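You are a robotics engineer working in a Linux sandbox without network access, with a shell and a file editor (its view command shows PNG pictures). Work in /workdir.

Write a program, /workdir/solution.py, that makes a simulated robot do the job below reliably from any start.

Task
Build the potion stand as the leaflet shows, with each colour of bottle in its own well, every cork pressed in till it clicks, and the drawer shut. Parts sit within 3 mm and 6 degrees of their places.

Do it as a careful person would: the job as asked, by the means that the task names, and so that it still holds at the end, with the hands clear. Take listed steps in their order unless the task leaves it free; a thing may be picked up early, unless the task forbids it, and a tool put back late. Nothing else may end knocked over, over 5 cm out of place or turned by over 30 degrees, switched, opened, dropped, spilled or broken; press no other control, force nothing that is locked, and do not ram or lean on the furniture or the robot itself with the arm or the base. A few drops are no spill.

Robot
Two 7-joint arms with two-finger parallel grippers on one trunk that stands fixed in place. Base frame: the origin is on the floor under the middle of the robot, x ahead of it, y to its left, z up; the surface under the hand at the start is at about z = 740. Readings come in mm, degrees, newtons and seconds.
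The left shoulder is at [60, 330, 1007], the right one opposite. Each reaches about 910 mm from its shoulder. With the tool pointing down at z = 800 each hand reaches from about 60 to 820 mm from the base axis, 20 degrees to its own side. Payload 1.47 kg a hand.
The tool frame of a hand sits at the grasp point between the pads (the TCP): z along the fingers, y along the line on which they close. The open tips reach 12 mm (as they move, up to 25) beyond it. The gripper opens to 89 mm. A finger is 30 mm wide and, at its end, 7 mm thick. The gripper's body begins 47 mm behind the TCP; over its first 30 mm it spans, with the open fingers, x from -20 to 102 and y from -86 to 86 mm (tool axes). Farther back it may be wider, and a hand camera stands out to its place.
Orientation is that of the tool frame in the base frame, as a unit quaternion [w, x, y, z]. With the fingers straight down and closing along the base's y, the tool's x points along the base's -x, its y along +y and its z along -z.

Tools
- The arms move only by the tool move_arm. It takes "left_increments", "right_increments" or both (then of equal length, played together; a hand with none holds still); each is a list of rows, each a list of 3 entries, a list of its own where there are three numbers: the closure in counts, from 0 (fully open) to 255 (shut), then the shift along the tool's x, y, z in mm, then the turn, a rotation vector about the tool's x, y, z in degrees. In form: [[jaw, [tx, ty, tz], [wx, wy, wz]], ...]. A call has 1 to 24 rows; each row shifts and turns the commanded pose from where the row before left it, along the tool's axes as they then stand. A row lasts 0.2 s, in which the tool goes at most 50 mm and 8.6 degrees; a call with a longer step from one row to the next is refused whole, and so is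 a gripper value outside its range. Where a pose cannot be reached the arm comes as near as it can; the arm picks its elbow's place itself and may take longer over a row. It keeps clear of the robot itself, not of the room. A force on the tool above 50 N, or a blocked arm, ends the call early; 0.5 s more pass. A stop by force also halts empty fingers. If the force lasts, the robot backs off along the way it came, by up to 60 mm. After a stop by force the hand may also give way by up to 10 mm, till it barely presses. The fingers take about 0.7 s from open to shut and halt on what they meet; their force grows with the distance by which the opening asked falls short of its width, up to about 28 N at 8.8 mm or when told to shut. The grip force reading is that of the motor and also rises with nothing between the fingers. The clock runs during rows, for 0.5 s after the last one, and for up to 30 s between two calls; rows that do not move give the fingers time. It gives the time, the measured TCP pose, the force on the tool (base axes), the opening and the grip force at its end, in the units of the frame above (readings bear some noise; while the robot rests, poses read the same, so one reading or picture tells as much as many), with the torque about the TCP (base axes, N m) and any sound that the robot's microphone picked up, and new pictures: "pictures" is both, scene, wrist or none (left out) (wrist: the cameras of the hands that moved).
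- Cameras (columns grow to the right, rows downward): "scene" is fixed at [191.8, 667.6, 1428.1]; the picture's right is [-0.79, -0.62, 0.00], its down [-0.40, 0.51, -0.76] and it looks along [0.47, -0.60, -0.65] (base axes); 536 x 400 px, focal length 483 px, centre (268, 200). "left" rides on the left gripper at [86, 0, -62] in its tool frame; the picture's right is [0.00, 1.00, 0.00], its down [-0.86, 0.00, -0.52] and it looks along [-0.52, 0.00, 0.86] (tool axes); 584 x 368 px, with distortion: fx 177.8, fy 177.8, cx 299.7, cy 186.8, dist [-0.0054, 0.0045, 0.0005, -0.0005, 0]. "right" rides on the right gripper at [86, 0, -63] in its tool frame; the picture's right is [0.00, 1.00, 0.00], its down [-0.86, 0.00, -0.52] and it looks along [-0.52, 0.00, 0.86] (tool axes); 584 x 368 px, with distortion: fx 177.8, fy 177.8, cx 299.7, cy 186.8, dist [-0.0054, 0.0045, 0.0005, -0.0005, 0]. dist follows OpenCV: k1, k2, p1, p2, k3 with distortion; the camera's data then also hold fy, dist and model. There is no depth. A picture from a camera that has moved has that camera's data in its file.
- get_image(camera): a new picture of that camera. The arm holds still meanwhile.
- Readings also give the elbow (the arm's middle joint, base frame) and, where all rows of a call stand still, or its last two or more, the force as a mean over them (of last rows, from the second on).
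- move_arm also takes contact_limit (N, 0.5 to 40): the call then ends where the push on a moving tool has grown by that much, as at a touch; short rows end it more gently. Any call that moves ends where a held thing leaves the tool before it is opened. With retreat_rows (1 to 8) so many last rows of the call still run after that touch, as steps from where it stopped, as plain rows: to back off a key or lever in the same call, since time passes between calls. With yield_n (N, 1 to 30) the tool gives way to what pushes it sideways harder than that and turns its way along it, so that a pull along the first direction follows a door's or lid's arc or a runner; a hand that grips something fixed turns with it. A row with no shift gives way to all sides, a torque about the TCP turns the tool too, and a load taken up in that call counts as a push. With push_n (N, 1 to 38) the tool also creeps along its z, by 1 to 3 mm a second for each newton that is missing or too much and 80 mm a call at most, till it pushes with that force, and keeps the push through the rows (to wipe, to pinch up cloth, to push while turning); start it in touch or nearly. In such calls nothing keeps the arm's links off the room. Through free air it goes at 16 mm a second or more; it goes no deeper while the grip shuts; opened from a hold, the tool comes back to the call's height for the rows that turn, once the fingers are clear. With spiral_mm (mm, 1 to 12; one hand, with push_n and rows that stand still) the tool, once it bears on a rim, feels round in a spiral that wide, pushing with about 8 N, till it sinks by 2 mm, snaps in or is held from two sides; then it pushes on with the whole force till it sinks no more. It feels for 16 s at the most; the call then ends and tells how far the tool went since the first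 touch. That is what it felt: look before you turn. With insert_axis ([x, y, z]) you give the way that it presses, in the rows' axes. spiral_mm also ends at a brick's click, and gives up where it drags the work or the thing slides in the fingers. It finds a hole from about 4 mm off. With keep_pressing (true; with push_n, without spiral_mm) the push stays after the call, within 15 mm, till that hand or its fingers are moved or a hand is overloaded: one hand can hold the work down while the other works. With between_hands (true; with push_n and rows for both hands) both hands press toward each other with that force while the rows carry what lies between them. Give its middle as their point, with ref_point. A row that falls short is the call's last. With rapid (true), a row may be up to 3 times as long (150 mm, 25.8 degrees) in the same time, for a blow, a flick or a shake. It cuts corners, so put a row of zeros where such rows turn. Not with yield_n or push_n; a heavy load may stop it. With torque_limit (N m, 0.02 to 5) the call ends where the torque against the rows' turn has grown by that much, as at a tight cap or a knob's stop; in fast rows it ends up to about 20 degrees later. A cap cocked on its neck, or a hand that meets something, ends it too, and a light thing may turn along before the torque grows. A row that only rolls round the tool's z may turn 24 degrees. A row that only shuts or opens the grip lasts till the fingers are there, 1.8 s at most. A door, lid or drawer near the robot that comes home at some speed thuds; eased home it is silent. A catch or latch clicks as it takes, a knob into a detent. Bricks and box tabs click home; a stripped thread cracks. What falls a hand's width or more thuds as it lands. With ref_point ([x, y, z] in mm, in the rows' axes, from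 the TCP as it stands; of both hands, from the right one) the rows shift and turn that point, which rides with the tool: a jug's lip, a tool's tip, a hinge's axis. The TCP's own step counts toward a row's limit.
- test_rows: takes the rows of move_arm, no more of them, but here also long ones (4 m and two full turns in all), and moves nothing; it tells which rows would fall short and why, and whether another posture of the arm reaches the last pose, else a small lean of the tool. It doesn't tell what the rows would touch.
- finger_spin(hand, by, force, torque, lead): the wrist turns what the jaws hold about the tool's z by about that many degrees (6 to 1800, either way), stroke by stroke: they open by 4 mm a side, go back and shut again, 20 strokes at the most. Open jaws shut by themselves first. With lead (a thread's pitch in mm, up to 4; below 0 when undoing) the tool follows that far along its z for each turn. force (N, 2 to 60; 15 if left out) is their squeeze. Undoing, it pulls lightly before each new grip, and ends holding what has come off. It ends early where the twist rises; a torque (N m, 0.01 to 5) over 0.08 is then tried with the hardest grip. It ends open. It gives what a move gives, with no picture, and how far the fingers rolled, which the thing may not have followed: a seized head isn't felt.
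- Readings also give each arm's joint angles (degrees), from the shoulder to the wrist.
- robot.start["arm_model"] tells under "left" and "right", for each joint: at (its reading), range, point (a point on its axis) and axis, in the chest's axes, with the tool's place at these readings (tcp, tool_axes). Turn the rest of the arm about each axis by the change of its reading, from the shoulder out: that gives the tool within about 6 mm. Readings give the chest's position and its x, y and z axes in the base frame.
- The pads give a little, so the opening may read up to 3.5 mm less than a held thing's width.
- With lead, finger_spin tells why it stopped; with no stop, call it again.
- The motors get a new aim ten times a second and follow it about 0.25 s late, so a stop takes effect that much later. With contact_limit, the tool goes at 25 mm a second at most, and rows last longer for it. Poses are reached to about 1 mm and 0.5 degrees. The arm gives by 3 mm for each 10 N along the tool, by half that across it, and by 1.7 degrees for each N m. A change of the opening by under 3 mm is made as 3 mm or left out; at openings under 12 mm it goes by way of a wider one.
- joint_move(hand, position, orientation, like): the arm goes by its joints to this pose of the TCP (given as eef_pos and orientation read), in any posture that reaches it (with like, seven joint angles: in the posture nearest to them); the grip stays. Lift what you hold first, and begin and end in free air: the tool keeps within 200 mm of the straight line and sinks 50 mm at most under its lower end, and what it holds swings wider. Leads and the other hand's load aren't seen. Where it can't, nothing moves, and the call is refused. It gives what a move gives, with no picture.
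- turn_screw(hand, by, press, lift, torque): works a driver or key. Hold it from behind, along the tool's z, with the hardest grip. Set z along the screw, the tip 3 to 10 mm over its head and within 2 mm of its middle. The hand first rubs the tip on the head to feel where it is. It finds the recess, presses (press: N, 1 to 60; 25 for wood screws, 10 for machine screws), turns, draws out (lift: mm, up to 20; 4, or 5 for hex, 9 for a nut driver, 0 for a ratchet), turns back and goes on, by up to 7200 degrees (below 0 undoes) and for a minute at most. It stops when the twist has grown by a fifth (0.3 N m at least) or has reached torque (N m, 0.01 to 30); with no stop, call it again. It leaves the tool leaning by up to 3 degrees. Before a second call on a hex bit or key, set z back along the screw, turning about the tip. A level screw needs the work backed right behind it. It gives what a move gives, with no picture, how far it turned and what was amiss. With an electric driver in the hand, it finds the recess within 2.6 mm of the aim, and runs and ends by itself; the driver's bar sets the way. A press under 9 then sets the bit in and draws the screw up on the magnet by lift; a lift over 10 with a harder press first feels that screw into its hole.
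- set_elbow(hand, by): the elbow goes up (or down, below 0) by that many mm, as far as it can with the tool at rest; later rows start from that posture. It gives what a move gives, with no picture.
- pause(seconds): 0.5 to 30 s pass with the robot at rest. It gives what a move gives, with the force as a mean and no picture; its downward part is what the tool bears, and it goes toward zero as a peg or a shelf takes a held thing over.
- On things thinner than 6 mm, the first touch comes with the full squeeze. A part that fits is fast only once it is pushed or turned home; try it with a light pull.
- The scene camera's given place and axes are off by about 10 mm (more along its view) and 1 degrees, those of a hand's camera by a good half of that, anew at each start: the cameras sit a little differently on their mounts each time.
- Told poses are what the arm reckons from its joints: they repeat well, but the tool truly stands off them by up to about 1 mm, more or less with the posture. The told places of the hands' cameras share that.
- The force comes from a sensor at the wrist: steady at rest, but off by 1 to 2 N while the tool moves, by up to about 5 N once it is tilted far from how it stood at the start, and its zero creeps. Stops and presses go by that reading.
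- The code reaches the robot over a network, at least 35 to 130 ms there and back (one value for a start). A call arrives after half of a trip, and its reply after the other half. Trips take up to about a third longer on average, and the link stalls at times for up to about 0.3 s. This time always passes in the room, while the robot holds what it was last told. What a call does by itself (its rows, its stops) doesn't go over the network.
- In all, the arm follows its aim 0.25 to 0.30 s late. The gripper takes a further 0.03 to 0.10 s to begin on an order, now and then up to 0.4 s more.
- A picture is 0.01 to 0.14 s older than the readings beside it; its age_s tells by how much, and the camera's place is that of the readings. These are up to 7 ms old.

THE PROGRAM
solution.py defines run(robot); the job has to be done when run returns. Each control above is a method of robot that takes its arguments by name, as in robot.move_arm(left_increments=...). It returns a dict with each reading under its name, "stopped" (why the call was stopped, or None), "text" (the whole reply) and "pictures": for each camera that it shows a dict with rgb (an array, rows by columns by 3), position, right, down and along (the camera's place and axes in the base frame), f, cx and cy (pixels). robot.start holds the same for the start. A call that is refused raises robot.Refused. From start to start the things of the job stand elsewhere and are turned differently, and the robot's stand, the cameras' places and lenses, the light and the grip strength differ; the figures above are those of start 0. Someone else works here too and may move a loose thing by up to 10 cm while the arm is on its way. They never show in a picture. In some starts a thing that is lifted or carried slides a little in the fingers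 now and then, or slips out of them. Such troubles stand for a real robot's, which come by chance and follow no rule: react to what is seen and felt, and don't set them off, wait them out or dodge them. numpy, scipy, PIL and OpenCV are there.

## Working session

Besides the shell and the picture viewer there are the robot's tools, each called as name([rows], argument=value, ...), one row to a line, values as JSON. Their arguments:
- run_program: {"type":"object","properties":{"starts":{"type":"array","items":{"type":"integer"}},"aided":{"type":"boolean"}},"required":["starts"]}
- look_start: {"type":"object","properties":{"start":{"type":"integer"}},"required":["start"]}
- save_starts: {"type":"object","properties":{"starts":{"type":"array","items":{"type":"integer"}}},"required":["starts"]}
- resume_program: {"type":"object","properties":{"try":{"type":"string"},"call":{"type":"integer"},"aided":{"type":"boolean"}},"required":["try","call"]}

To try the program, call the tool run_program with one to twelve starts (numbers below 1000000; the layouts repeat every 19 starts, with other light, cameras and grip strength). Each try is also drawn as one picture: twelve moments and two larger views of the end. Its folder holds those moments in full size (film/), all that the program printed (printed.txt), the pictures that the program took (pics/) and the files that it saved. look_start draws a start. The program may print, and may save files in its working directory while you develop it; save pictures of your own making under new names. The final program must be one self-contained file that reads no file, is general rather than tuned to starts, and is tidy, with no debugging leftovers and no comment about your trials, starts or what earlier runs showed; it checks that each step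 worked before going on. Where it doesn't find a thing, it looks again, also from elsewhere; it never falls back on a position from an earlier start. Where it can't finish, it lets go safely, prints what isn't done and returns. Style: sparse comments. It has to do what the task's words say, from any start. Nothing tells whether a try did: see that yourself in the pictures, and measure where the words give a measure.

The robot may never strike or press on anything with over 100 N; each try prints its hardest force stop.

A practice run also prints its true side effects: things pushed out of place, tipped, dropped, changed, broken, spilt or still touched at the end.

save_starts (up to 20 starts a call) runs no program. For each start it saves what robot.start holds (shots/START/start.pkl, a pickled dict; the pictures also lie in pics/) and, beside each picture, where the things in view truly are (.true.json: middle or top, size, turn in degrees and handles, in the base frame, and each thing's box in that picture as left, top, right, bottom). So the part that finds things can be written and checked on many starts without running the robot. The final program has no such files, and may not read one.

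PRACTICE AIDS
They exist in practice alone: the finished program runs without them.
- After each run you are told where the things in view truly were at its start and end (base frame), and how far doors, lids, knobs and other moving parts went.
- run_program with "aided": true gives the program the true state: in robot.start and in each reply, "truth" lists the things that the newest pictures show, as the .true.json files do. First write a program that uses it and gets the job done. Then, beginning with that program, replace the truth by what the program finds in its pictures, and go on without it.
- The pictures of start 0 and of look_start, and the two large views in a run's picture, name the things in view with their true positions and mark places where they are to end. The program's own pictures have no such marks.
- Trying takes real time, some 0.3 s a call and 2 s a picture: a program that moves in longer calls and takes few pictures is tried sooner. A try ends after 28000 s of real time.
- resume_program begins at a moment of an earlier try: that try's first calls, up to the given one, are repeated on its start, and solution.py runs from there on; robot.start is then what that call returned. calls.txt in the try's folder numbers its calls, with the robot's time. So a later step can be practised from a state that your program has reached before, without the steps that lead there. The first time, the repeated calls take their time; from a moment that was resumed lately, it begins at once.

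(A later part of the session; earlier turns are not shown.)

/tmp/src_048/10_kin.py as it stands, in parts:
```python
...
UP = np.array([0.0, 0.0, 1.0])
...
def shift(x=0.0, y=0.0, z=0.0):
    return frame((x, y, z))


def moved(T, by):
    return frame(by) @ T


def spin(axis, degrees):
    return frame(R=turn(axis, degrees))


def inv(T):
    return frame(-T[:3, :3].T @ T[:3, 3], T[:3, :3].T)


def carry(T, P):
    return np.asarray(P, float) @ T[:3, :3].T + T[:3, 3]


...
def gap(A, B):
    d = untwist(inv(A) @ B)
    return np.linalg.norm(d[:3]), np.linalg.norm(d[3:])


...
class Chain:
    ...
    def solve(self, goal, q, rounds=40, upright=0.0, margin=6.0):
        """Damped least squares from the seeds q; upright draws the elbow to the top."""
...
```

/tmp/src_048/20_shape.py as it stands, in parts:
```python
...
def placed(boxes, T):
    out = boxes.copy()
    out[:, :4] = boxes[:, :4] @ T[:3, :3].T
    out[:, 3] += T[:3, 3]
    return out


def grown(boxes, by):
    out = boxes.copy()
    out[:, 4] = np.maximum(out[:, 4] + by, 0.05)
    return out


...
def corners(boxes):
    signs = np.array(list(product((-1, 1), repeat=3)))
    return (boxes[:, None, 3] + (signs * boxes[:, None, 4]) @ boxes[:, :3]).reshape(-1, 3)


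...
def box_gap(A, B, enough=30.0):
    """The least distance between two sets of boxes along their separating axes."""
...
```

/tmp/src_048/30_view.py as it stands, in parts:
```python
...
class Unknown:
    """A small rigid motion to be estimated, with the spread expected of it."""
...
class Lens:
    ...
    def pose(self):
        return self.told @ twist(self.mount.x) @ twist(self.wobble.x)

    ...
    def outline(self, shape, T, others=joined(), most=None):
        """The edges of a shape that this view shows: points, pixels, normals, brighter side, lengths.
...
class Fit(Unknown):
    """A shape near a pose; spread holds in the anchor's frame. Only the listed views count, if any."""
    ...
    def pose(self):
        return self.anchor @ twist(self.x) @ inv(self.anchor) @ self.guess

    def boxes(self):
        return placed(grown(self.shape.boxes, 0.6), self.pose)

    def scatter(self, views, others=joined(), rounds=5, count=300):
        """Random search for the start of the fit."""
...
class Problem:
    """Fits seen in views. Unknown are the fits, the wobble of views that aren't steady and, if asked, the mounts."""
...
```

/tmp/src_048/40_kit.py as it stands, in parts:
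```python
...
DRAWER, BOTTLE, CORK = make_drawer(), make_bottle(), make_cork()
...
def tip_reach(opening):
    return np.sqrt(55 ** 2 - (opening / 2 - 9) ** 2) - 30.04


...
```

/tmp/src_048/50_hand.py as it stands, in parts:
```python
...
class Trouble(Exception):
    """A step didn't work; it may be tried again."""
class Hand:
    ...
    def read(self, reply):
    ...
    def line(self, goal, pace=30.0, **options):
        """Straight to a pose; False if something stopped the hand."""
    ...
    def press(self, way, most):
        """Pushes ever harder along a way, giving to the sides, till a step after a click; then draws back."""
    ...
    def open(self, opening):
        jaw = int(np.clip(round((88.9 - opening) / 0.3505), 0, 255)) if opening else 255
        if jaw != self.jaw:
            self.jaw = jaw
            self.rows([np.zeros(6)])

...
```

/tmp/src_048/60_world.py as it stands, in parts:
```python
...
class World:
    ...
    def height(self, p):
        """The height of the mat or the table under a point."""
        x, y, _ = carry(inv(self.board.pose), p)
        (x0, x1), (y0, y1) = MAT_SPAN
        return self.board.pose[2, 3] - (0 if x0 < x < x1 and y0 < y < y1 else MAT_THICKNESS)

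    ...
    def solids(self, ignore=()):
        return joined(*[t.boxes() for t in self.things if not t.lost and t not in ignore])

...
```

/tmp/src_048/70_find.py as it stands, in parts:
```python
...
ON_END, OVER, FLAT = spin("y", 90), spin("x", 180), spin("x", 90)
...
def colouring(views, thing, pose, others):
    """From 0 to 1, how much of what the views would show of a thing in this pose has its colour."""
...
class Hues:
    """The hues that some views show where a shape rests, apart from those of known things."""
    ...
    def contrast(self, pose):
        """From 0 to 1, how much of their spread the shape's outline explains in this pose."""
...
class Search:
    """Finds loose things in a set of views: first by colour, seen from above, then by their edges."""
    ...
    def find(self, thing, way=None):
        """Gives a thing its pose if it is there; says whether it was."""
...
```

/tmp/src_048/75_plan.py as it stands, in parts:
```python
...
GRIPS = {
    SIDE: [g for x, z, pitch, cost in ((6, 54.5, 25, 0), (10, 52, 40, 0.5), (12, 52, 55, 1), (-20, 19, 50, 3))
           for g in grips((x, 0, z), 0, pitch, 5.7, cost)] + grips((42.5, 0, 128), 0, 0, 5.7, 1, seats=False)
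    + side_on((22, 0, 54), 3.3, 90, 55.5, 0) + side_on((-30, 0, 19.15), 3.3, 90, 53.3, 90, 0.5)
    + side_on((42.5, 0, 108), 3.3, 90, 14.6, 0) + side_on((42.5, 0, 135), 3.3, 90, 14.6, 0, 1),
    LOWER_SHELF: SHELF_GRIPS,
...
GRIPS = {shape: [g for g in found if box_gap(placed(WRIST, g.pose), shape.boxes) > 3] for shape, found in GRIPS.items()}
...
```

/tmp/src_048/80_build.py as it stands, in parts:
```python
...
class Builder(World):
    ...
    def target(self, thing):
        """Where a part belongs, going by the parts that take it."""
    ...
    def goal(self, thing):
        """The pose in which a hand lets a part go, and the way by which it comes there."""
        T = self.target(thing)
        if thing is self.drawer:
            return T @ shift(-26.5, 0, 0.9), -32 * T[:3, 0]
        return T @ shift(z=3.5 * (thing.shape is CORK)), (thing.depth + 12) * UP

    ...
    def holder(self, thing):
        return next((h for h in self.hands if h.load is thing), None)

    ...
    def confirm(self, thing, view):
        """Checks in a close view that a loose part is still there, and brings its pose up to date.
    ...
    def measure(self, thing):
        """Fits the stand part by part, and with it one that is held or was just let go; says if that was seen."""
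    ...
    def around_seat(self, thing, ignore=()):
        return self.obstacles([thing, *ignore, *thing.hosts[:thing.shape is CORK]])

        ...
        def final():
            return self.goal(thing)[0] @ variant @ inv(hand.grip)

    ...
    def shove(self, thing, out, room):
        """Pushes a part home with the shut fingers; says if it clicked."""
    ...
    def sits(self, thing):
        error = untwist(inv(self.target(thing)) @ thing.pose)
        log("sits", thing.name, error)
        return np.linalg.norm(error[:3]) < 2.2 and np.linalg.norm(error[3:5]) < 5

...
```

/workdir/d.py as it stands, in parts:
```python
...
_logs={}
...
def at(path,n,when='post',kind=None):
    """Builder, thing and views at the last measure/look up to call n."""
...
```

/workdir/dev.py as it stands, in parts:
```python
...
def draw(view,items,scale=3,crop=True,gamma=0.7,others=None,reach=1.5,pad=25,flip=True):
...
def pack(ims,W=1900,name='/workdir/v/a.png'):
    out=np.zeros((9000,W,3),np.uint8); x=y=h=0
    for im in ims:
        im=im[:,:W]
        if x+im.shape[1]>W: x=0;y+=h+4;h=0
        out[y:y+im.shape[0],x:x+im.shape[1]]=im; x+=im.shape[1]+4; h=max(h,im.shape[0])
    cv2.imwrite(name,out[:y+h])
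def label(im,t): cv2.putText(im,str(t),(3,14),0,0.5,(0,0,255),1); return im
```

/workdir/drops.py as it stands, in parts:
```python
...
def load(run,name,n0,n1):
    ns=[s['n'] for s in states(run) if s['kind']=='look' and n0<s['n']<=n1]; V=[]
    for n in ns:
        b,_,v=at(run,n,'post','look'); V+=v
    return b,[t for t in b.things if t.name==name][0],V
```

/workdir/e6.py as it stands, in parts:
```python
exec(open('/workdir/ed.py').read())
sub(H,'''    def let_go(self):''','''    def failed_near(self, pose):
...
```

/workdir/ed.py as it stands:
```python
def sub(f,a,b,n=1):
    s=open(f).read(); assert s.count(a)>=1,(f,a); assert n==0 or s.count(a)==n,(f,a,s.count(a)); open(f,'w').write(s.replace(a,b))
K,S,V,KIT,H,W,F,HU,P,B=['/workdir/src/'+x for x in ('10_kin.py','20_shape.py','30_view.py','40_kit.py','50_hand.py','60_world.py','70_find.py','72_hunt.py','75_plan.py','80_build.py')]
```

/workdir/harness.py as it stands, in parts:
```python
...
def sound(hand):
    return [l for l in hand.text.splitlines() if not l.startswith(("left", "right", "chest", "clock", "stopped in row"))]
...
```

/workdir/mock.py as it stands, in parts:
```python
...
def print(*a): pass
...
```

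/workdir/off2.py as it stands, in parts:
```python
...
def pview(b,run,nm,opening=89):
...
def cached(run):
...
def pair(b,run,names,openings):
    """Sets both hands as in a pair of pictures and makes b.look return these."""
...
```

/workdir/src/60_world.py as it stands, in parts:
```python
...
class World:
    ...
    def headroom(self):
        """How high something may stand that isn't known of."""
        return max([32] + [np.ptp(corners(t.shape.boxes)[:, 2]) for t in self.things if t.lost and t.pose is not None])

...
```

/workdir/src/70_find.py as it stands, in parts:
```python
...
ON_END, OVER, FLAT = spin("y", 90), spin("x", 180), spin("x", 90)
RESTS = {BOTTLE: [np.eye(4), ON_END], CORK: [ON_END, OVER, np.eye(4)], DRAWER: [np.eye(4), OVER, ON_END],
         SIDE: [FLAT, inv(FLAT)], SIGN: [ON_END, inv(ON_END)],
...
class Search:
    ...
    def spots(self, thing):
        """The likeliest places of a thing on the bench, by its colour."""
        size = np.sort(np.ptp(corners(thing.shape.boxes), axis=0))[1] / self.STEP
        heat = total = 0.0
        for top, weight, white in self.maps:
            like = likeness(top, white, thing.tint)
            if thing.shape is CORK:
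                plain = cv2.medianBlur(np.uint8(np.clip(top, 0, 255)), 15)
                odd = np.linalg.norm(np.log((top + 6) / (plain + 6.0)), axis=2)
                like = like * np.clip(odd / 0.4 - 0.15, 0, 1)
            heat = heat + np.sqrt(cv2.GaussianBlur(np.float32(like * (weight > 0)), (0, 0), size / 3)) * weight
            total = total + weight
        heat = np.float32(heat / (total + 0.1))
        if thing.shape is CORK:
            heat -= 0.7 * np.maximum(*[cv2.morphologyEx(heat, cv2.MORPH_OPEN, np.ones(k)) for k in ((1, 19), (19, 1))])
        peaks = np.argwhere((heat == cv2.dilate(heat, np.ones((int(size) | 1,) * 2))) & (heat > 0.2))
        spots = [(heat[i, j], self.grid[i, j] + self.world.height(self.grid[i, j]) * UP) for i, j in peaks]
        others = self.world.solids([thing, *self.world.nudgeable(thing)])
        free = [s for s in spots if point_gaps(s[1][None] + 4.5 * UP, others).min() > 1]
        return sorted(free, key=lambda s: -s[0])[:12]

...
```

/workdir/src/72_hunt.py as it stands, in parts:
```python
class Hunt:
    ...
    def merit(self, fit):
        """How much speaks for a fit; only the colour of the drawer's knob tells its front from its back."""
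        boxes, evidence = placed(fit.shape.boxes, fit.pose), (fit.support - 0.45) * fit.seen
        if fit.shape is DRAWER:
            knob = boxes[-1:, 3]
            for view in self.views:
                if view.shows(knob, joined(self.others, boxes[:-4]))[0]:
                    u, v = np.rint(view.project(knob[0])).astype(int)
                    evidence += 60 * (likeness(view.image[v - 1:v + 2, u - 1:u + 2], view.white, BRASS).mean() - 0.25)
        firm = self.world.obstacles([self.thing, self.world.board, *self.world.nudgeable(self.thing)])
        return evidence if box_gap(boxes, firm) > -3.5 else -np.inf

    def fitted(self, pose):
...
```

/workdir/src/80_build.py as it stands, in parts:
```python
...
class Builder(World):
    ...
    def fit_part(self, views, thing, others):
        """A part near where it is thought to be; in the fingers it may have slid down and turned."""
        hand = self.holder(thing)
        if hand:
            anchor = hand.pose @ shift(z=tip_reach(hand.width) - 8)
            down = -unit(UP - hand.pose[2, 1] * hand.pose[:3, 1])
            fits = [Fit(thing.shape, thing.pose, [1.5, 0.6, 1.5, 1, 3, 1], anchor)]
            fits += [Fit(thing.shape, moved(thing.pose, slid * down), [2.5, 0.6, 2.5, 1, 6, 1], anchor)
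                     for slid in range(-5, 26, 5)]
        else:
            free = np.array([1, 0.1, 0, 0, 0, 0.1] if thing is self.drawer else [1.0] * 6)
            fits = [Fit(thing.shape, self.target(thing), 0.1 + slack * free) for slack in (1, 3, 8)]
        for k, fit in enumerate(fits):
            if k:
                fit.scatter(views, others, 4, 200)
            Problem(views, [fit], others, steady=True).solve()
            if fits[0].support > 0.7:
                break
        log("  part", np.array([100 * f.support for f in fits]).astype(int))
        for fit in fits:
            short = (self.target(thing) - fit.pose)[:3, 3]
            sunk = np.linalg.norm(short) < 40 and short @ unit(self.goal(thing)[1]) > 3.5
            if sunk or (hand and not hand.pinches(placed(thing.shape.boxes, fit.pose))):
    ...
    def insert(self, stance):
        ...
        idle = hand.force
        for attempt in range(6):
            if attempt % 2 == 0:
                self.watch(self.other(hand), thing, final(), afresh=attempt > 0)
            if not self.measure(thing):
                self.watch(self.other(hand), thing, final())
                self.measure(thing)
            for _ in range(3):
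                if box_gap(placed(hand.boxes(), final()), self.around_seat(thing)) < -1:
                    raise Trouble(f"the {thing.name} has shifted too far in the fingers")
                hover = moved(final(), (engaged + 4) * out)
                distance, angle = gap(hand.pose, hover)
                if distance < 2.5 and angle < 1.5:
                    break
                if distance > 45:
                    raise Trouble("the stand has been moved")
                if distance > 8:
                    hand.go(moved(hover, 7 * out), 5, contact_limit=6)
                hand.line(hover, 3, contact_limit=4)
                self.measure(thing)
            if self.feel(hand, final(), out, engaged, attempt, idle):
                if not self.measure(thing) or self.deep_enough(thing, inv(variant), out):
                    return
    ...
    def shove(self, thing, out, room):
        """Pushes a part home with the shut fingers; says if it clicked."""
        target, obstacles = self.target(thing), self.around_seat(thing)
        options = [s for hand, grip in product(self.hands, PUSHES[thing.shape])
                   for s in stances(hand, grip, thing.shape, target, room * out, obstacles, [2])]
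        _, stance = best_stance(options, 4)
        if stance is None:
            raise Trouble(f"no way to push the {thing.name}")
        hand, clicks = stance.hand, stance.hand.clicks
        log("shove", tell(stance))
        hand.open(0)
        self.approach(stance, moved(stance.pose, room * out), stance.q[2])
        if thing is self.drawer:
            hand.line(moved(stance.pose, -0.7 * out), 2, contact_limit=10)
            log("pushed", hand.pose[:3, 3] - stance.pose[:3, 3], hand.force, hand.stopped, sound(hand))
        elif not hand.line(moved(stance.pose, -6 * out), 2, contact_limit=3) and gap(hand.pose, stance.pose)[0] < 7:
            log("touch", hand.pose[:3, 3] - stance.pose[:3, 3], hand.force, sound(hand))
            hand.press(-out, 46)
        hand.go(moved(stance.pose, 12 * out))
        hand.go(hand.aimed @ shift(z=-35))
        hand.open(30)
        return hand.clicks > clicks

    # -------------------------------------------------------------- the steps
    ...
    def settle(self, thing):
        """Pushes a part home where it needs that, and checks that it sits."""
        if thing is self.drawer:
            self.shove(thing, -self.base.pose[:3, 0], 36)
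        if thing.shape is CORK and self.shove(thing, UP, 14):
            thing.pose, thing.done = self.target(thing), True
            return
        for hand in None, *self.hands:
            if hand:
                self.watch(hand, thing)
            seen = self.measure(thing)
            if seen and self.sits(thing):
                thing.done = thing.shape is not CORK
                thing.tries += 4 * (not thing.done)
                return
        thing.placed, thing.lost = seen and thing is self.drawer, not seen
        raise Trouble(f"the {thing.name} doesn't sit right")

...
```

```bash
cd /workdir && cat > t114.py <<'EOF'
exec(open('d.py').read()); exec(open('off2.py').read()); run='049_start119'
import collections
N=collections.Counter()
for f in sorted(glob.glob('/tmp/ds/*.pkl')):
    try: P=pickle.load(open(f,'rb'))[0]
    except Exception: continue
    if not isinstance(P,list) or len(P)<18: continue
    for T,lost in P[-5:]:
        if not lost:
            k='up' if T[2,2]>.7 else 'down' if T[2,2]<-.7 else 'lying'; N[k]+=1
            if k=='up': print(os.path.basename(f),T[:3,3],carry(inv(P[0][0]),T[:3,3]))
print(N)
b,V=cached(run); ims=[]
c=min(b.corks,key=lambda c:np.linalg.norm(c.pose[:3,3]-(578,442,750))); T0=c.pose
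for t in b.bottles+[k for k in b.corks if k is not c]: t.lost=True
others=grown(b.solids([c]),1)
for nm in '888','895':
    v=pview(b,run,nm,30.6); p=np.array([578,442,b.height((578,442,0))]); H=Hues([v],CORK,p,others)
    for name,T in ('true',T0),('start',c.pose):
        fit=Fit(CORK,T,[1.5,1.5,.4,.5,.5,3]); v.wobble=Unknown([.3,.3,.3,.05,.05,.05]); Problem([v],[fit],others).solve()
        new=Search(b,[v],p,10).fit(c,np.r_[corners(fit.boxes()).mean(0)[:2],p[2]])
        for k in fit,new:
            print(nm,name,k.pose[:3,3],k.pose[:3,2],round(k.support,2),round(k.seen),round(H.contrast(k.pose),2)); ims.append(label(draw(v,[(CORK,k.pose)],7,pad=14,flip=False),f'{nm} {k.support:.2f}'))
    try: b.confirm(c,v)
    except Trouble as e: print(e)
pack(ims,1400)
EOF
OMP_NUM_THREADS=1 python t114.py
```

```text
 041_start116.pkl [497.48 165.96 747.14] [ 25.45 286.18   1.28]
 Counter({'lying': 404, 'down': 6, 'up': 1})
 888 true [577.67 442.73 752.65] [-0.    0.03 -1.  ] 0.55 48 0.2
 888 true [577.05 445.77 748.04] [-0.02  0.08  1.  ] 0.74 34 0.21
 888 start [577.67 442.73 752.65] [-0.    0.03 -1.  ] 0.55 48 0.2
 888 start [577.05 445.77 748.04] [-0.02  0.08  1.  ] 0.74 34 0.21
confirm 0.55 47 [ 0.2  0.4  0.  -0.   0.   0.1]
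 the cork of the green bottle is turned otherwise than was thought
 895 true [577.14 441.89 752.58] [-0.    0.04 -1.  ] 0.56 49 0.22
 895 true [576.85 441.71 752.49] [-0.06 -0.   -1.  ] 0.64 48 0.21
 895 start [577.31 444.88 748.02] [-0.02  0.08  1.  ] 0.41 28 0.14
 895 start [576.82 441.74 752.49] [-0.06 -0.   -1.  ] 0.65 49 0.21
confirm 0.41 28 [ 0.3 -0.9 -0.  -0.  -0.   0.1]
confirm 0.53 28 [ 1.4 -3.9 -0.   0.   0.1 -4.1]
 the cork of the green bottle is turned otherwise than was thought
```

View /workdir/v/a.png

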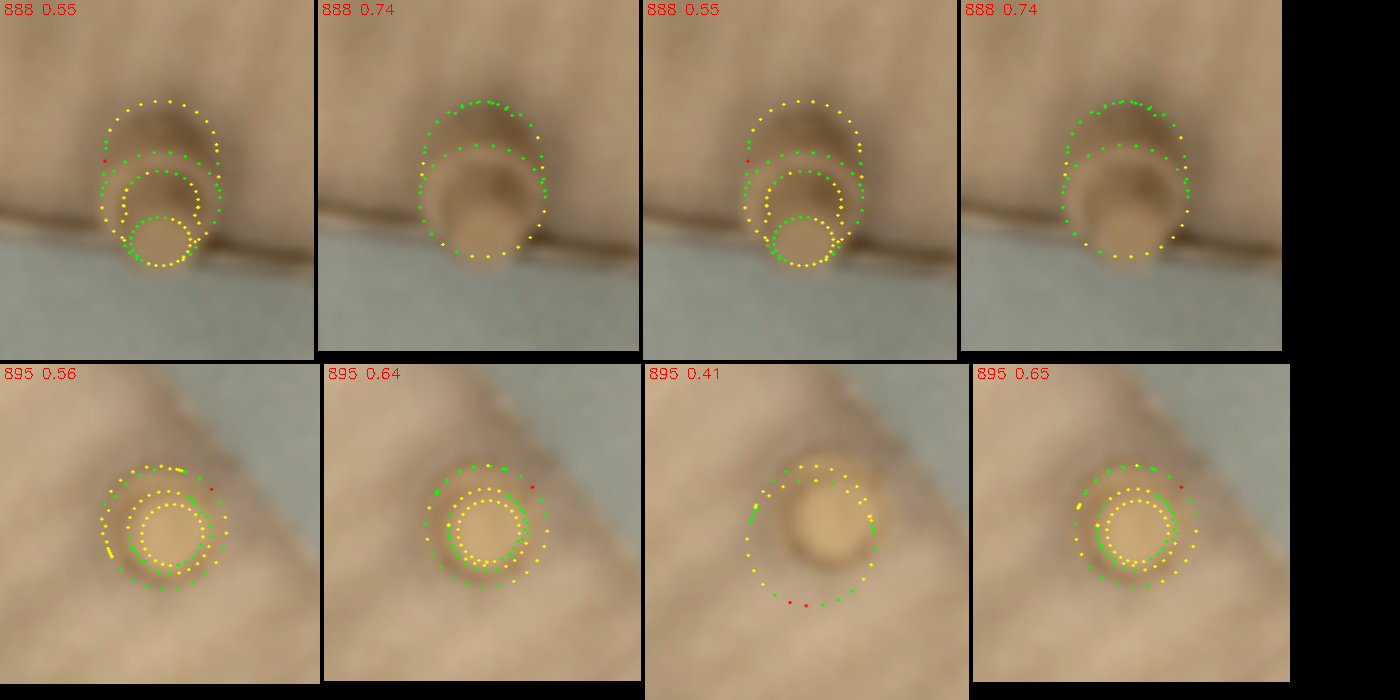

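```bash
cd /workdir && python - <<'EOF'
exec(open('/workdir/ed.py').read())
sub(F,'CORK: [ON_END, OVER, np.eye(4)],','CORK: [ON_END, OVER],')
sub(B,'''        for k, fit in enumerate(fits):
            if k:
''','''        if thing.shape is CORK:
            fits.append(Fit(CORK, fits[0].guess @ shift(z=10) @ OVER, fits[1].spread, fits[0].anchor))
        for k, fit in enumerate(fits):
            if k:
''')
sub(B,'''in the fingers it may have slid down and turned."""''','''in the fingers it may have slid, and a cork may be upside down."""''')
sub(B,'''                if box_gap(placed(hand.boxes(), final()), self.around_seat(thing)) < -1:
                    raise Trouble(f"the {thing.name} has shifted too far in the fingers")
                hover = moved(final(), (engaged + 4) * out)
                distance, angle = gap(hand.pose, hover)
''','''                hover = moved(final(), (engaged + 4) * out)
                distance, angle = gap(hand.pose, hover)
                if angle > 60 or box_gap(placed(hand.boxes(), final()), self.around_seat(thing)) < -1:
                    raise Trouble(f"the {thing.name} has shifted too far in the fingers")
''')
sub(W,' for t in self.things if t.lost and t.pose is not None])',' for t in self.things[1:] if t.lost])')
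EOF
cat > t115.py <<'EOF'
exec(open('d.py').read()); exec(open('off2.py').read()); run='049_start119'
b,V=cached(run); ims=[]
b.base.pose=shift(531,72,b.base.pose[2,3])@spin('z',-1.2)
for t in b.parts: t.pose,t.placed,t.lost=b.base.pose@t.seat,True,False
c=b.corks[4]; c.placed=False
def show(vs,tag): 
    oth=grown(b.solids([c]),.6); ims.extend(label(draw(v,[(CORK,c.pose)],5,pad=14,flip=False,others=oth,gamma=.6),tag) for v in vs if len(v.outline(CORK,c.pose,oth)[0]))
for names in ('912','913'),('916','917'),('1037','1038'),('1041','1042'):
    g=[g for g in GRIPS[CORK] if g.cost==0][2:4]
    pair(b,run,names,(13.6,30)); g=max(g,key=lambda g:(b.left.pose@inv(g.pose))[2,2])
    b.left.load,b.left.grip,b.left.width=c,inv(g.pose),13.6
    vs=pair(b,run,names,(13.6,30)); nom=c.pose; ok=b.measure(c)
    print(names,ok,(c.pose-nom)[:3,3],c.pose[:3,2]); show(vs,names[0])
b.left.load=None
for names in ('997','998'),('1006','1007'),('1062','1063'):
    c.pose=b.goal(c)[0]; vs=pair(b,run,names,(30,30)); ok=b.measure(c); print(names,ok,c.pose[:3,2],b.sits(c)); show(vs,names[0])
pack(ims,1500)
EOF
OMP_NUM_THREADS=1 python t115.py
```

```text
  part [43 54 53 66 67 61 56 49 62]
measure 0.67 2220 0.58 60 [-0.4 -1.   0.5  0.1  0.1  0.1] [  -3.4   -0.1   10.8 -165.8    0.   -68. ]
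 ('912', '913') True [1.14 0.4  5.49] [-0.08 -0.01 -1.  ]
  part [48 71 68 59 60 48 56 42 57]
measure 0.66 2096 0.67 21 [ 0.2 -0.5  0.4  0.1  0.1  0.1] [ 7.2 -0.1 -1.6  0.  -8.1 -0. ]
 ('916', '917') True [4.18 1.57 4.3 ] [0.01 0.01 1.  ]
  part [61 67 50 53 57 55 46 43 57]
measure 0.68 2180 0.64 32 [ 0.3 -0.3  0.5  0.1  0.1  0.1] [ 0.3  0.3 -0.2  0.3 -0.2  0.1]
 ('1037', '1038') True [ 0.25 -0.22  0.29] [ 0.01 -0.    1.  ]
  part [57 66 59 55 36 61 47 60 42]
measure 0.66 1889 0.59 28 [ 0.3 -0.3  0.5  0.1  0.1  0. ] [-0.6  0.3  1.   0.2 -0.4  0.1]
 ('1041', '1042') True [-0.16 -0.33 -1.21] [0.01 0.   1.  ]
  part [45 59 60 58]
measure 0.73 1425 0.6 59 [ 0.7 -0.3  0.3  0.1  0.1 -0.1] [ 3.1  0.7 -1.5  0.8 -1.1  0.1]
sits cork of the blue bottle [ 2.6  0.9  2.   0.8 -1.1  0.3]
 ('997', '998') True [-0.02 -0.01  1.  ] False
  part [35 61 62 53]
measure 0.72 1167 0.62 75 [ 0.7 -0.1  0.3  0.1  0.1 -0.1] [ 2.2  1.2 -2.   0.1  3.7 -0.2]
sits cork of the blue bottle [ 2.2  0.9  1.5  0.   3.8 -0. ]
 ('1006', '1007') True [ 0.07 -0.    1.  ] False
  part [57 60 60 57]
measure 0.69 2537 0.62 62 [ 0.1 -0.2  0.8  0.   0.1  0.3] [ 0.6 -0.4 -2.2 -0.1  0.2  0.3]
sits cork of the blue bottle [ 0.8 -0.6  1.  -0.   0.1  0.1]
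 ('1062', '1063') True [0. 0. 1.] True
```

View /workdir/v/a.png

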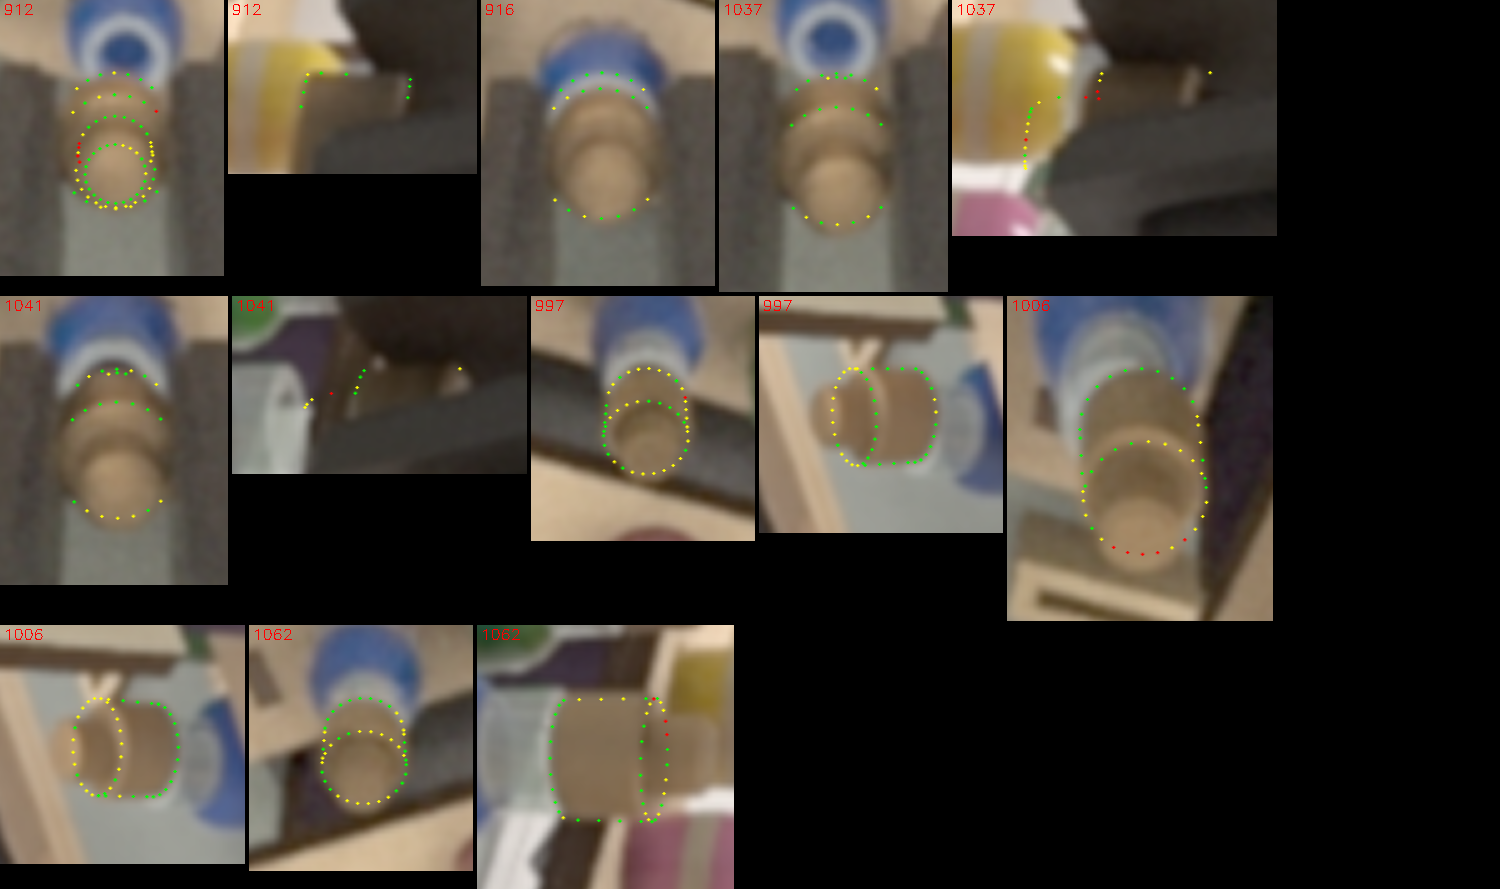

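```bash
cd /workdir && cat > t116.py <<'EOF'
exec(open('d.py').read()); exec(open('off2.py').read())
log=lambda *a:None
def flipped(b,V,t,pose,others):
    hand=b.holder(t); anchor=hand.pose@shift(z=tip_reach(hand.width)-8) if hand else None
    out=[]
    for T,sc in (pose,0),(pose@shift(z=12.5)@OVER,1),(pose@shift(z=4.3)@OVER,1):
        f=Fit(CORK,T,[2.5,.6,2.5,1,6,1] if hand else [2,2,2,2,2,2],anchor)
        if sc: f.scatter(V,others,4,200)
        Problem(V,[f],others,steady=True).solve()
        out.append((f.support,f.seen,colouring(V,t,f.pose,others)))
    return np.array(out)
res=[]
if sys.argv[1]=='119':
    run='049_start119'; b,V=cached(run); OV=OVER
    b.base.pose=shift(531,72,b.base.pose[2,3])@spin('z',-1.2)
    for t in b.parts: t.pose,t.placed,t.lost=b.base.pose@t.seat,True,False
    c=b.corks[4]; c.placed=False
    for n in 912,916,919,935,938,941,944,965,969,972,975,980,1037,1041,1046,-997,-1006,-1013,-1062,-1070,-1095:
        names=str(abs(n)),str(abs(n)+1); b.left.load=None; o=(13.6 if n>0 else 30,30); pair(b,run,names,o); c.pose=b.goal(c)[0]
        if n>0:
            g=max([g for g in GRIPS[CORK] if g.cost==0][2:4],key=lambda g:(b.left.pose@inv(g.pose))[2,2])
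            b.left.load,b.left.grip,b.left.width=c,inv(g.pose),13.6
        vs=pair(b,run,names,o); OVER=np.eye(4); b.measure(c); OVER=OV
        res.append(flipped(b,vs,c,c.pose,grown(b.solids([c]),.6))); print(n,res[-1].ravel())
else:
    R=pickle.load(open(f'/tmp/corks{sys.argv[1]}.pkl','rb')); last=None
    for r in R:
        if r['run']!=last: _logs.clear(); last=r['run']
        b,t,V=at(r['run'],r['n'],kind='measure'); res.append(flipped(b,V,t,t.pose,grown(b.solids([t]),.6)))
pickle.dump(np.array(res),open(f'/tmp/flip{sys.argv[1]}.pkl','wb'))
EOF
(OMP_NUM_THREADS=1 python t116.py 0 > /tmp/c0.txt 2>&1 & (OMP_NUM_THREADS=1 python t116.py 119;OMP_NUM_THREADS=1 python t116.py 1) > /tmp/c1.txt 2>&1; wait); tail -n 22 /tmp/c0.txt /tmp/c1.txt; python - <<'EOF'
import pickle,numpy as np
np.set_printoptions(precision=2,suppress=True,linewidth=170)
U=np.concatenate([pickle.load(open(f'/tmp/flip{k}.pkl','rb')) for k in '01']); Fl=pickle.load(open('/tmp/flip119.pkl','rb'))
for c in .3,.4,.45,.5:
    for w in 0,15,30:
        f=lambda A:((A[:,1:,0]-c)*A[:,1:,1]+w*A[:,1:,2]).max(1)-(A[:,0,0]-c)*A[:,0,1]-w*A[:,0,2]
        u=np.sort(f(U)); print(c,w,'upright top',u[[-1,-2,-4,-8,-35]],'flipped',np.percentile(f(Fl),(10,25,50,75)),'caught',(f(Fl)>u[-2]).sum(),len(Fl))
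EOF
```

```text
==> /tmp/c0.txt <==

==> /tmp/c1.txt <==
 912 [ 0.61 38.98  0.83  0.61 59.46  0.91  0.51 71.    0.76]
 916 [ 0.68 21.    0.84  0.59 57.98  0.85  0.54 57.7   0.88]
 919 [ 0.57 21.    0.83  0.55 55.92  0.84  0.53 55.64  0.84]
 935 [ 0.65 22.79  0.82  0.61 53.77  0.85  0.54 49.76  0.85]
 938 [ 0.62 24.5   0.85  0.6  55.82  0.86  0.5  58.    0.81]
 941 [ 0.67 24.48  0.87  0.55 57.86  0.89  0.43 58.53  0.83]
 944 [ 0.6  25.43  0.88  0.51 58.67  0.89  0.53 60.26  0.79]
 965 [ 0.7  33.81  0.88  0.57 68.98  0.89  0.43 55.71  0.86]
 969 [ 0.65 41.12  0.8   0.56 67.65  0.88  0.57 66.6   0.88]
 972 [ 0.55 38.18  0.86  0.54 66.02  0.89  0.55 65.92  0.89]
 975 [ 0.52 41.11  0.86  0.56 62.71  0.88  0.47 67.61  0.87]
 980 [ 0.52 38.13  0.78  0.45 67.08  0.81  0.57 69.55  0.86]
 1037 [ 0.65 31.85  0.91  0.59 56.92  0.93  0.52 75.31  0.68]
 1041 [ 0.58 28.11  0.87  0.56 55.23  0.89  0.46 62.32  0.87]
 1046 [ 0.67 22.7   0.87  0.61 54.28  0.88  0.52 52.93  0.8 ]
 -997 [ 0.61 59.36  0.92  0.58 93.24  0.93  0.54 85.19  0.92]
 -1006 [  0.63  71.72   0.93   0.53 119.26   0.94   0.52 108.09   0.94]
 -1013 [  0.53  79.34   0.96   0.56 125.4    0.96   0.47 110.03   0.95]
 -1062 [ 0.63 62.73  0.94  0.6  98.38  0.94  0.6  98.29  0.94]
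 -1070 [ 0.66 62.13  0.95  0.6  95.42  0.95  0.59 89.78  0.95]
 -1095 [ 0.63 62.57  0.94  0.61 97.79  0.95  0.61 97.66  0.95]
0.3 0 upright top [8.77 8.28 7.18 5.18 1.88] flipped [5.21 5.88 7.31 8.9 ] caught 9 21
0.3 15 upright top [7.77 7.68 6.01 4.99 1.07] flipped [5.11 5.69 7.68 9.05] caught 11 21
0.3 30 upright top [7.07 6.76 5.46 4.97 0.7 ] flipped [5.63 5.96 8.29 9.25] caught 14 21
0.4 0 upright top [6.59 6.18 3.48 3.05 0.07] flipped [1.69 2.91 4.65 5.38] caught 3 21
0.4 15 upright top [ 5.58  3.92  3.13  2.65 -1.  ] flipped [1.91 2.62 4.98 5.69] caught 13 21
0.4 30 upright top [ 4.57  3.22  3.06  1.82 -1.9 ] flipped [2.12 3.35 5.07 6.12] caught 16 21
0.45 0 upright top [ 5.5   5.25  3.81  2.08 -0.59] flipped [-0.06  1.27  3.08  3.87] caught 2 21
0.45 15 upright top [ 4.49  3.38  2.17  1.31 -1.88] flipped [0.15 0.95 3.23 4.3 ] caught 10 21
0.45 30 upright top [ 3.48  2.57  1.96  0.95 -2.74] flipped [0.36 2.09 3.51 4.73] caught 14 21
0.5 0 upright top [ 4.41  4.33  3.66  2.33 -1.02] flipped [-1.62 -0.48  1.45  2.28] caught 2 21
0.5 15 upright top [ 3.4   2.93  1.67  1.24 -2.2 ] flipped [-1.61 -0.38  1.66  2.86] caught 5 21
0.5 30 upright top [ 2.41  2.39  1.3   0.38 -3.08] flipped [-1.4   0.84  1.81  3.18] caught 8 21
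```

```bash
cd /workdir && python - <<'EOF'
exec(open('/workdir/ed.py').read())
sub(B,'''        if thing.shape is CORK:
            fits.append(Fit(CORK, fits[0].guess @ shift(z=10) @ OVER, fits[1].spread, fits[0].anchor))
''','')
sub(B,'''in the fingers it may have slid, and a cork may be upside down."""''','''in the fingers it may have slid down and turned."""''')
sub(B,'if angle > 60 or box_gap(placed(hand.boxes(), final())','if box_gap(placed(hand.boxes(), final())')
sub(B,'''        """Pushes a part home with the shut fingers; says if it clicked."""''',
 '''        """Pushes a part home with the shut fingers; says if it clicked, and if it stood too high to be pushed."""''')
sub(B,'hand, clicks = stance.hand, stance.hand.clicks','hand, clicks, high = stance.hand, stance.hand.clicks, False')
sub(B,'''        elif not hand.line(moved(stance.pose, -6 * out), 2, contact_limit=3) and gap(hand.pose, stance.pose)[0] < 7:
            log("touch", hand.pose[:3, 3] - stance.pose[:3, 3], hand.force, sound(hand))
            hand.press(-out, 46)
''','''        elif not hand.line(moved(stance.pose, -6 * out), 2, contact_limit=3):
            log("touch", hand.pose[:3, 3] - stance.pose[:3, 3], hand.force, sound(hand))
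            high = gap(hand.pose, stance.pose)[0] > 7
            if not high:
                hand.press(-out, 46)
''')
sub(B,'return hand.clicks > clicks\n','return hand.clicks > clicks, high\n')
sub(B,'''        """Pushes a part home where it needs that, and checks that it sits."""
''','''        """Pushes a part home where it needs that, and checks that it sits.

        A cork whose head seems to sit, but which is felt too high, stands upside down on the neck."""
''')
sub(B,'''        if thing.shape is CORK and self.shove(thing, UP, 14):
''','''        clicked, high = self.shove(thing, UP, 14) if thing.shape is CORK else (False, False)
        if clicked:
''')
sub(B,'''            if seen and self.sits(thing):
                thing.done''','''            if seen and self.sits(thing):
                if high:
                    thing.pose = thing.pose @ shift(z=12.5) @ OVER
                    break
                thing.done''')
# a part that has dropped into a socket
sub(HU,'''        return evidence if box_gap(boxes, firm) > -3.5 else -np.inf
''','''        sunk = min(self.thing.depth, 12) * (fit.pose[2, 2] > 0.95)
        return evidence if box_gap(placed(boxes, shift(z=sunk)) if box_gap(boxes, firm) < -3.5 else boxes, firm) > -3.5 else -np.inf
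''')
EOF
grep -n "def box_gap" -A 22 src/20_shape.py; cat > t117.py <<'EOF'
exec(open('d.py').read()); exec(open('off2.py').read()); run='049_start131'
b,V=cached(run); s=b.sides[0]; s.pose=b.target(s)@shift(z=35); s.lost=True
for names in ('173','182','185','189'),('173','182','185','189','197','206','209','213','217','224','236'):
    s.pose=b.target(s)@shift(z=35); s.lost=True
    vs=[pview(b,run,n,0) for n in names]; t=time.time()
    print(Search(b,vs,s.pose[:3,3],140).find(s),time.time()-t); b.sits(s)
EOF
OMP_NUM_THREADS=1 python t117.py
```

```text
58:def box_gap(A, B, enough=30.0):
59-    """The least distance between two sets of boxes along their separating axes."""
60-    i, j = np.nonzero(point_gaps(A[:, 3], B) - np.linalg.norm(A[:, 4], axis=1)[:, None] < enough)
61-    a, b = A[i], B[j]
62-    R = np.einsum("nik,njk->ijn", a[:, :3], b[:, :3], order="C")
63-    t = np.einsum("nik,nk->in", a[:, :3], b[:, 3] - a[:, 3], order="C")[:, None]
64-    S, p, q, u, v = np.abs(R), a[:, 4].T[:, None], b[:, 4].T, [1, 2, 0], [2, 0, 1]
65-    faces = np.maximum(np.abs(t[:, 0]) - p[:, 0] - (S * q).sum(1), np.abs((t * R).sum(0)) - q - (S * p).sum(0))
66-    skew = np.abs(t[v] * R[u] - t[u] * R[v]) - p[u] * S[v] - p[v] * S[u] - q[u] * S[:, v] - q[v] * S[:, u]
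67-    skew = np.where(S < 0.99999, skew / np.sqrt(np.maximum(1 - R * R, 1e-9)), -np.inf)
68-    return np.maximum(faces.max(0), skew.max((0, 1))).min(initial=enough)
69-
70-
71-def rectangle(x, y):
72-    return [(x[0], y[0]), (x[1], y[0]), (x[1], y[1]), (x[0], y[1])]
73-
74-
75-def circle(x, y, r, n=24):
76-    return [(x + r * np.cos(a), y + r * np.sin(a)) for a in np.arange(n) * 2 * np.pi / n]
77-
78-
79-class Shape:
80-    """Edge samples for the cameras, and boxes for occlusion and clearance.
hunt [587.5 113.8 760.9] [0. 0. 1.] 0.72 514.25 138.38
found left side [587.5 113.8 760.9] [0. 0. 1.] 0.72
 True 11.21
sits left side [-0.8  0.2  1.1 -0.  -0.   0.2]
hunt [587.6 113.8 761. ] [ 0. -0.  1.] 0.7 691.56 173.39
found left side [587.6 113.8 761. ] [ 0. -0.  1.] 0.7
 True 12.58
sits left side [-0.7  0.1  1.2  0.   0.2  0.1]
```

```bash
cd /workdir; ls; wc -l src/*; diff -r /tmp/src_048 src | head -150
```

```text
__pycache__
ba.py
cal4.pkl
cal8.pkl
calls.py
d.py
dev.py
devcfg.json
dims.pkl
drops.py
e1.py
e2.py
e3.py
e4.py
e5.py
e6.py
ed.py
f1.py
f2.py
f3.py
f4.py
f5.py
harness.py
hook_off.py
jm.pkl
jm2.pkl
kitp.py
lib0.py
m2.py
m3.py
mk.sh
mock.py
mont.py
o1.txt
o2.txt
off.py
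off2.py
pics
raw.py
runs
shots
show.py
solution.py
src
start0
starts.pkl
t1.py
t10.py
t100.py
t101.py
t102.py
t103.py
t104.py
t105.py
t106.py
t107.py
t108.py
t109.py
t11.py
t110.py
t111.py
t112.py
t113.py
t114.py
t115.py
t116.py
t117.py
t12.py
t13.py
t14.py
t15.py
t16.py
t17.py
t18.py
t19.py
t2.py
t20.py
t21.py
t22.py
t23.py
t24.py
t25.py
t26.py
t27.py
t3.py
t30.py
t31.py
t32.py
t33.py
t34.py
t35.py
t36.py
t4.py
t40.py
t41.py
t42.py
t43.py
t44.py
t45.py
t46.py
t47.py
t5.py
t50.py
t51.py
t52.py
t53.py
t54.py
t55.py
t56.py
t57.py
t58.py
t6.py
t60.py
t61.py
t62.py
t63.py
t64.py
t65.py
t66.py
t67.py
t68.py
t69.py
t7.py
t70.py
t71.py
t72.py
t73.py
t74.py
t75.py
t76.py
t77.py
t78.py
t79.py
t8.py
t80.py
t81.py
t82.py
t83.py
t84.py
t85.py
t86.py
t87.py
t88.py
t89.py
t9.py
t90.py
t91.py
t92.py
t93.py
t94.py
t95.py
t96.py
t97.py
t98.py
t99.py
tr.sh
unused.py
v
x0.py
   148 src/10_kin.py
   144 src/20_shape.py
   228 src/30_view.py
   144 src/40_kit.py
   170 src/50_hand.py
   256 src/60_world.py
   237 src/70_find.py
   125 src/72_hunt.py
   197 src/75_plan.py
   725 src/80_build.py
  2374 total
diff -r /tmp/src_048/60_world.py src/60_world.py
49c49
<         return max([32] + [np.ptp(corners(t.shape.boxes)[:, 2]) for t in self.things if t.lost and t.pose is not None])
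---
>         return max([32] + [np.ptp(corners(t.shape.boxes)[:, 2]) for t in self.things[1:] if t.lost])
diff -r /tmp/src_048/70_find.py src/70_find.py
8c8
< RESTS = {BOTTLE: [np.eye(4), ON_END], CORK: [ON_END, OVER, np.eye(4)], DRAWER: [np.eye(4), OVER, ON_END],
---
> RESTS = {BOTTLE: [np.eye(4), ON_END], CORK: [ON_END, OVER], DRAWER: [np.eye(4), OVER, ON_END],
diff -r /tmp/src_048/72_hunt.py src/72_hunt.py
97c97,98
<         return evidence if box_gap(boxes, firm) > -3.5 else -np.inf
---
>         sunk = min(self.thing.depth, 12) * (fit.pose[2, 2] > 0.95)
>         return evidence if box_gap(placed(boxes, shift(z=sunk)) if box_gap(boxes, firm) < -3.5 else boxes, firm) > -3.5 else -np.inf
diff -r /tmp/src_048/80_build.py src/80_build.py
494,495d493
<                 if box_gap(placed(hand.boxes(), final()), self.around_seat(thing)) < -1:
<                     raise Trouble(f"the {thing.name} has shifted too far in the fingers")
497a496,497
>                 if box_gap(placed(hand.boxes(), final()), self.around_seat(thing)) < -1:
>                     raise Trouble(f"the {thing.name} has shifted too far in the fingers")
547c547
<         """Pushes a part home with the shut fingers; says if it clicked."""
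---
>         """Pushes a part home with the shut fingers; says if it clicked, and if it stood too high to be pushed."""
554c554
<         hand, clicks = stance.hand, stance.hand.clicks
---
>         hand, clicks, high = stance.hand, stance.hand.clicks, False
561c561
<         elif not hand.line(moved(stance.pose, -6 * out), 2, contact_limit=3) and gap(hand.pose, stance.pose)[0] < 7:
---
>         elif not hand.line(moved(stance.pose, -6 * out), 2, contact_limit=3):
563c563,565
<             hand.press(-out, 46)
---
>             high = gap(hand.pose, stance.pose)[0] > 7
>             if not high:
>                 hand.press(-out, 46)
567c569
<         return hand.clicks > clicks
---
>         return hand.clicks > clicks, high
663c665,667
<         """Pushes a part home where it needs that, and checks that it sits."""
---
>         """Pushes a part home where it needs that, and checks that it sits.
> 
>         A cork whose head seems to sit, but which is felt too high, stands upside down on the neck."""
666c670,671
<         if thing.shape is CORK and self.shove(thing, UP, 14):
---
>         clicked, high = self.shove(thing, UP, 14) if thing.shape is CORK else (False, False)
>         if clicked:
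673a679,681
>                 if high:
>                     thing.pose = thing.pose @ shift(z=12.5) @ OVER
>                     break
```

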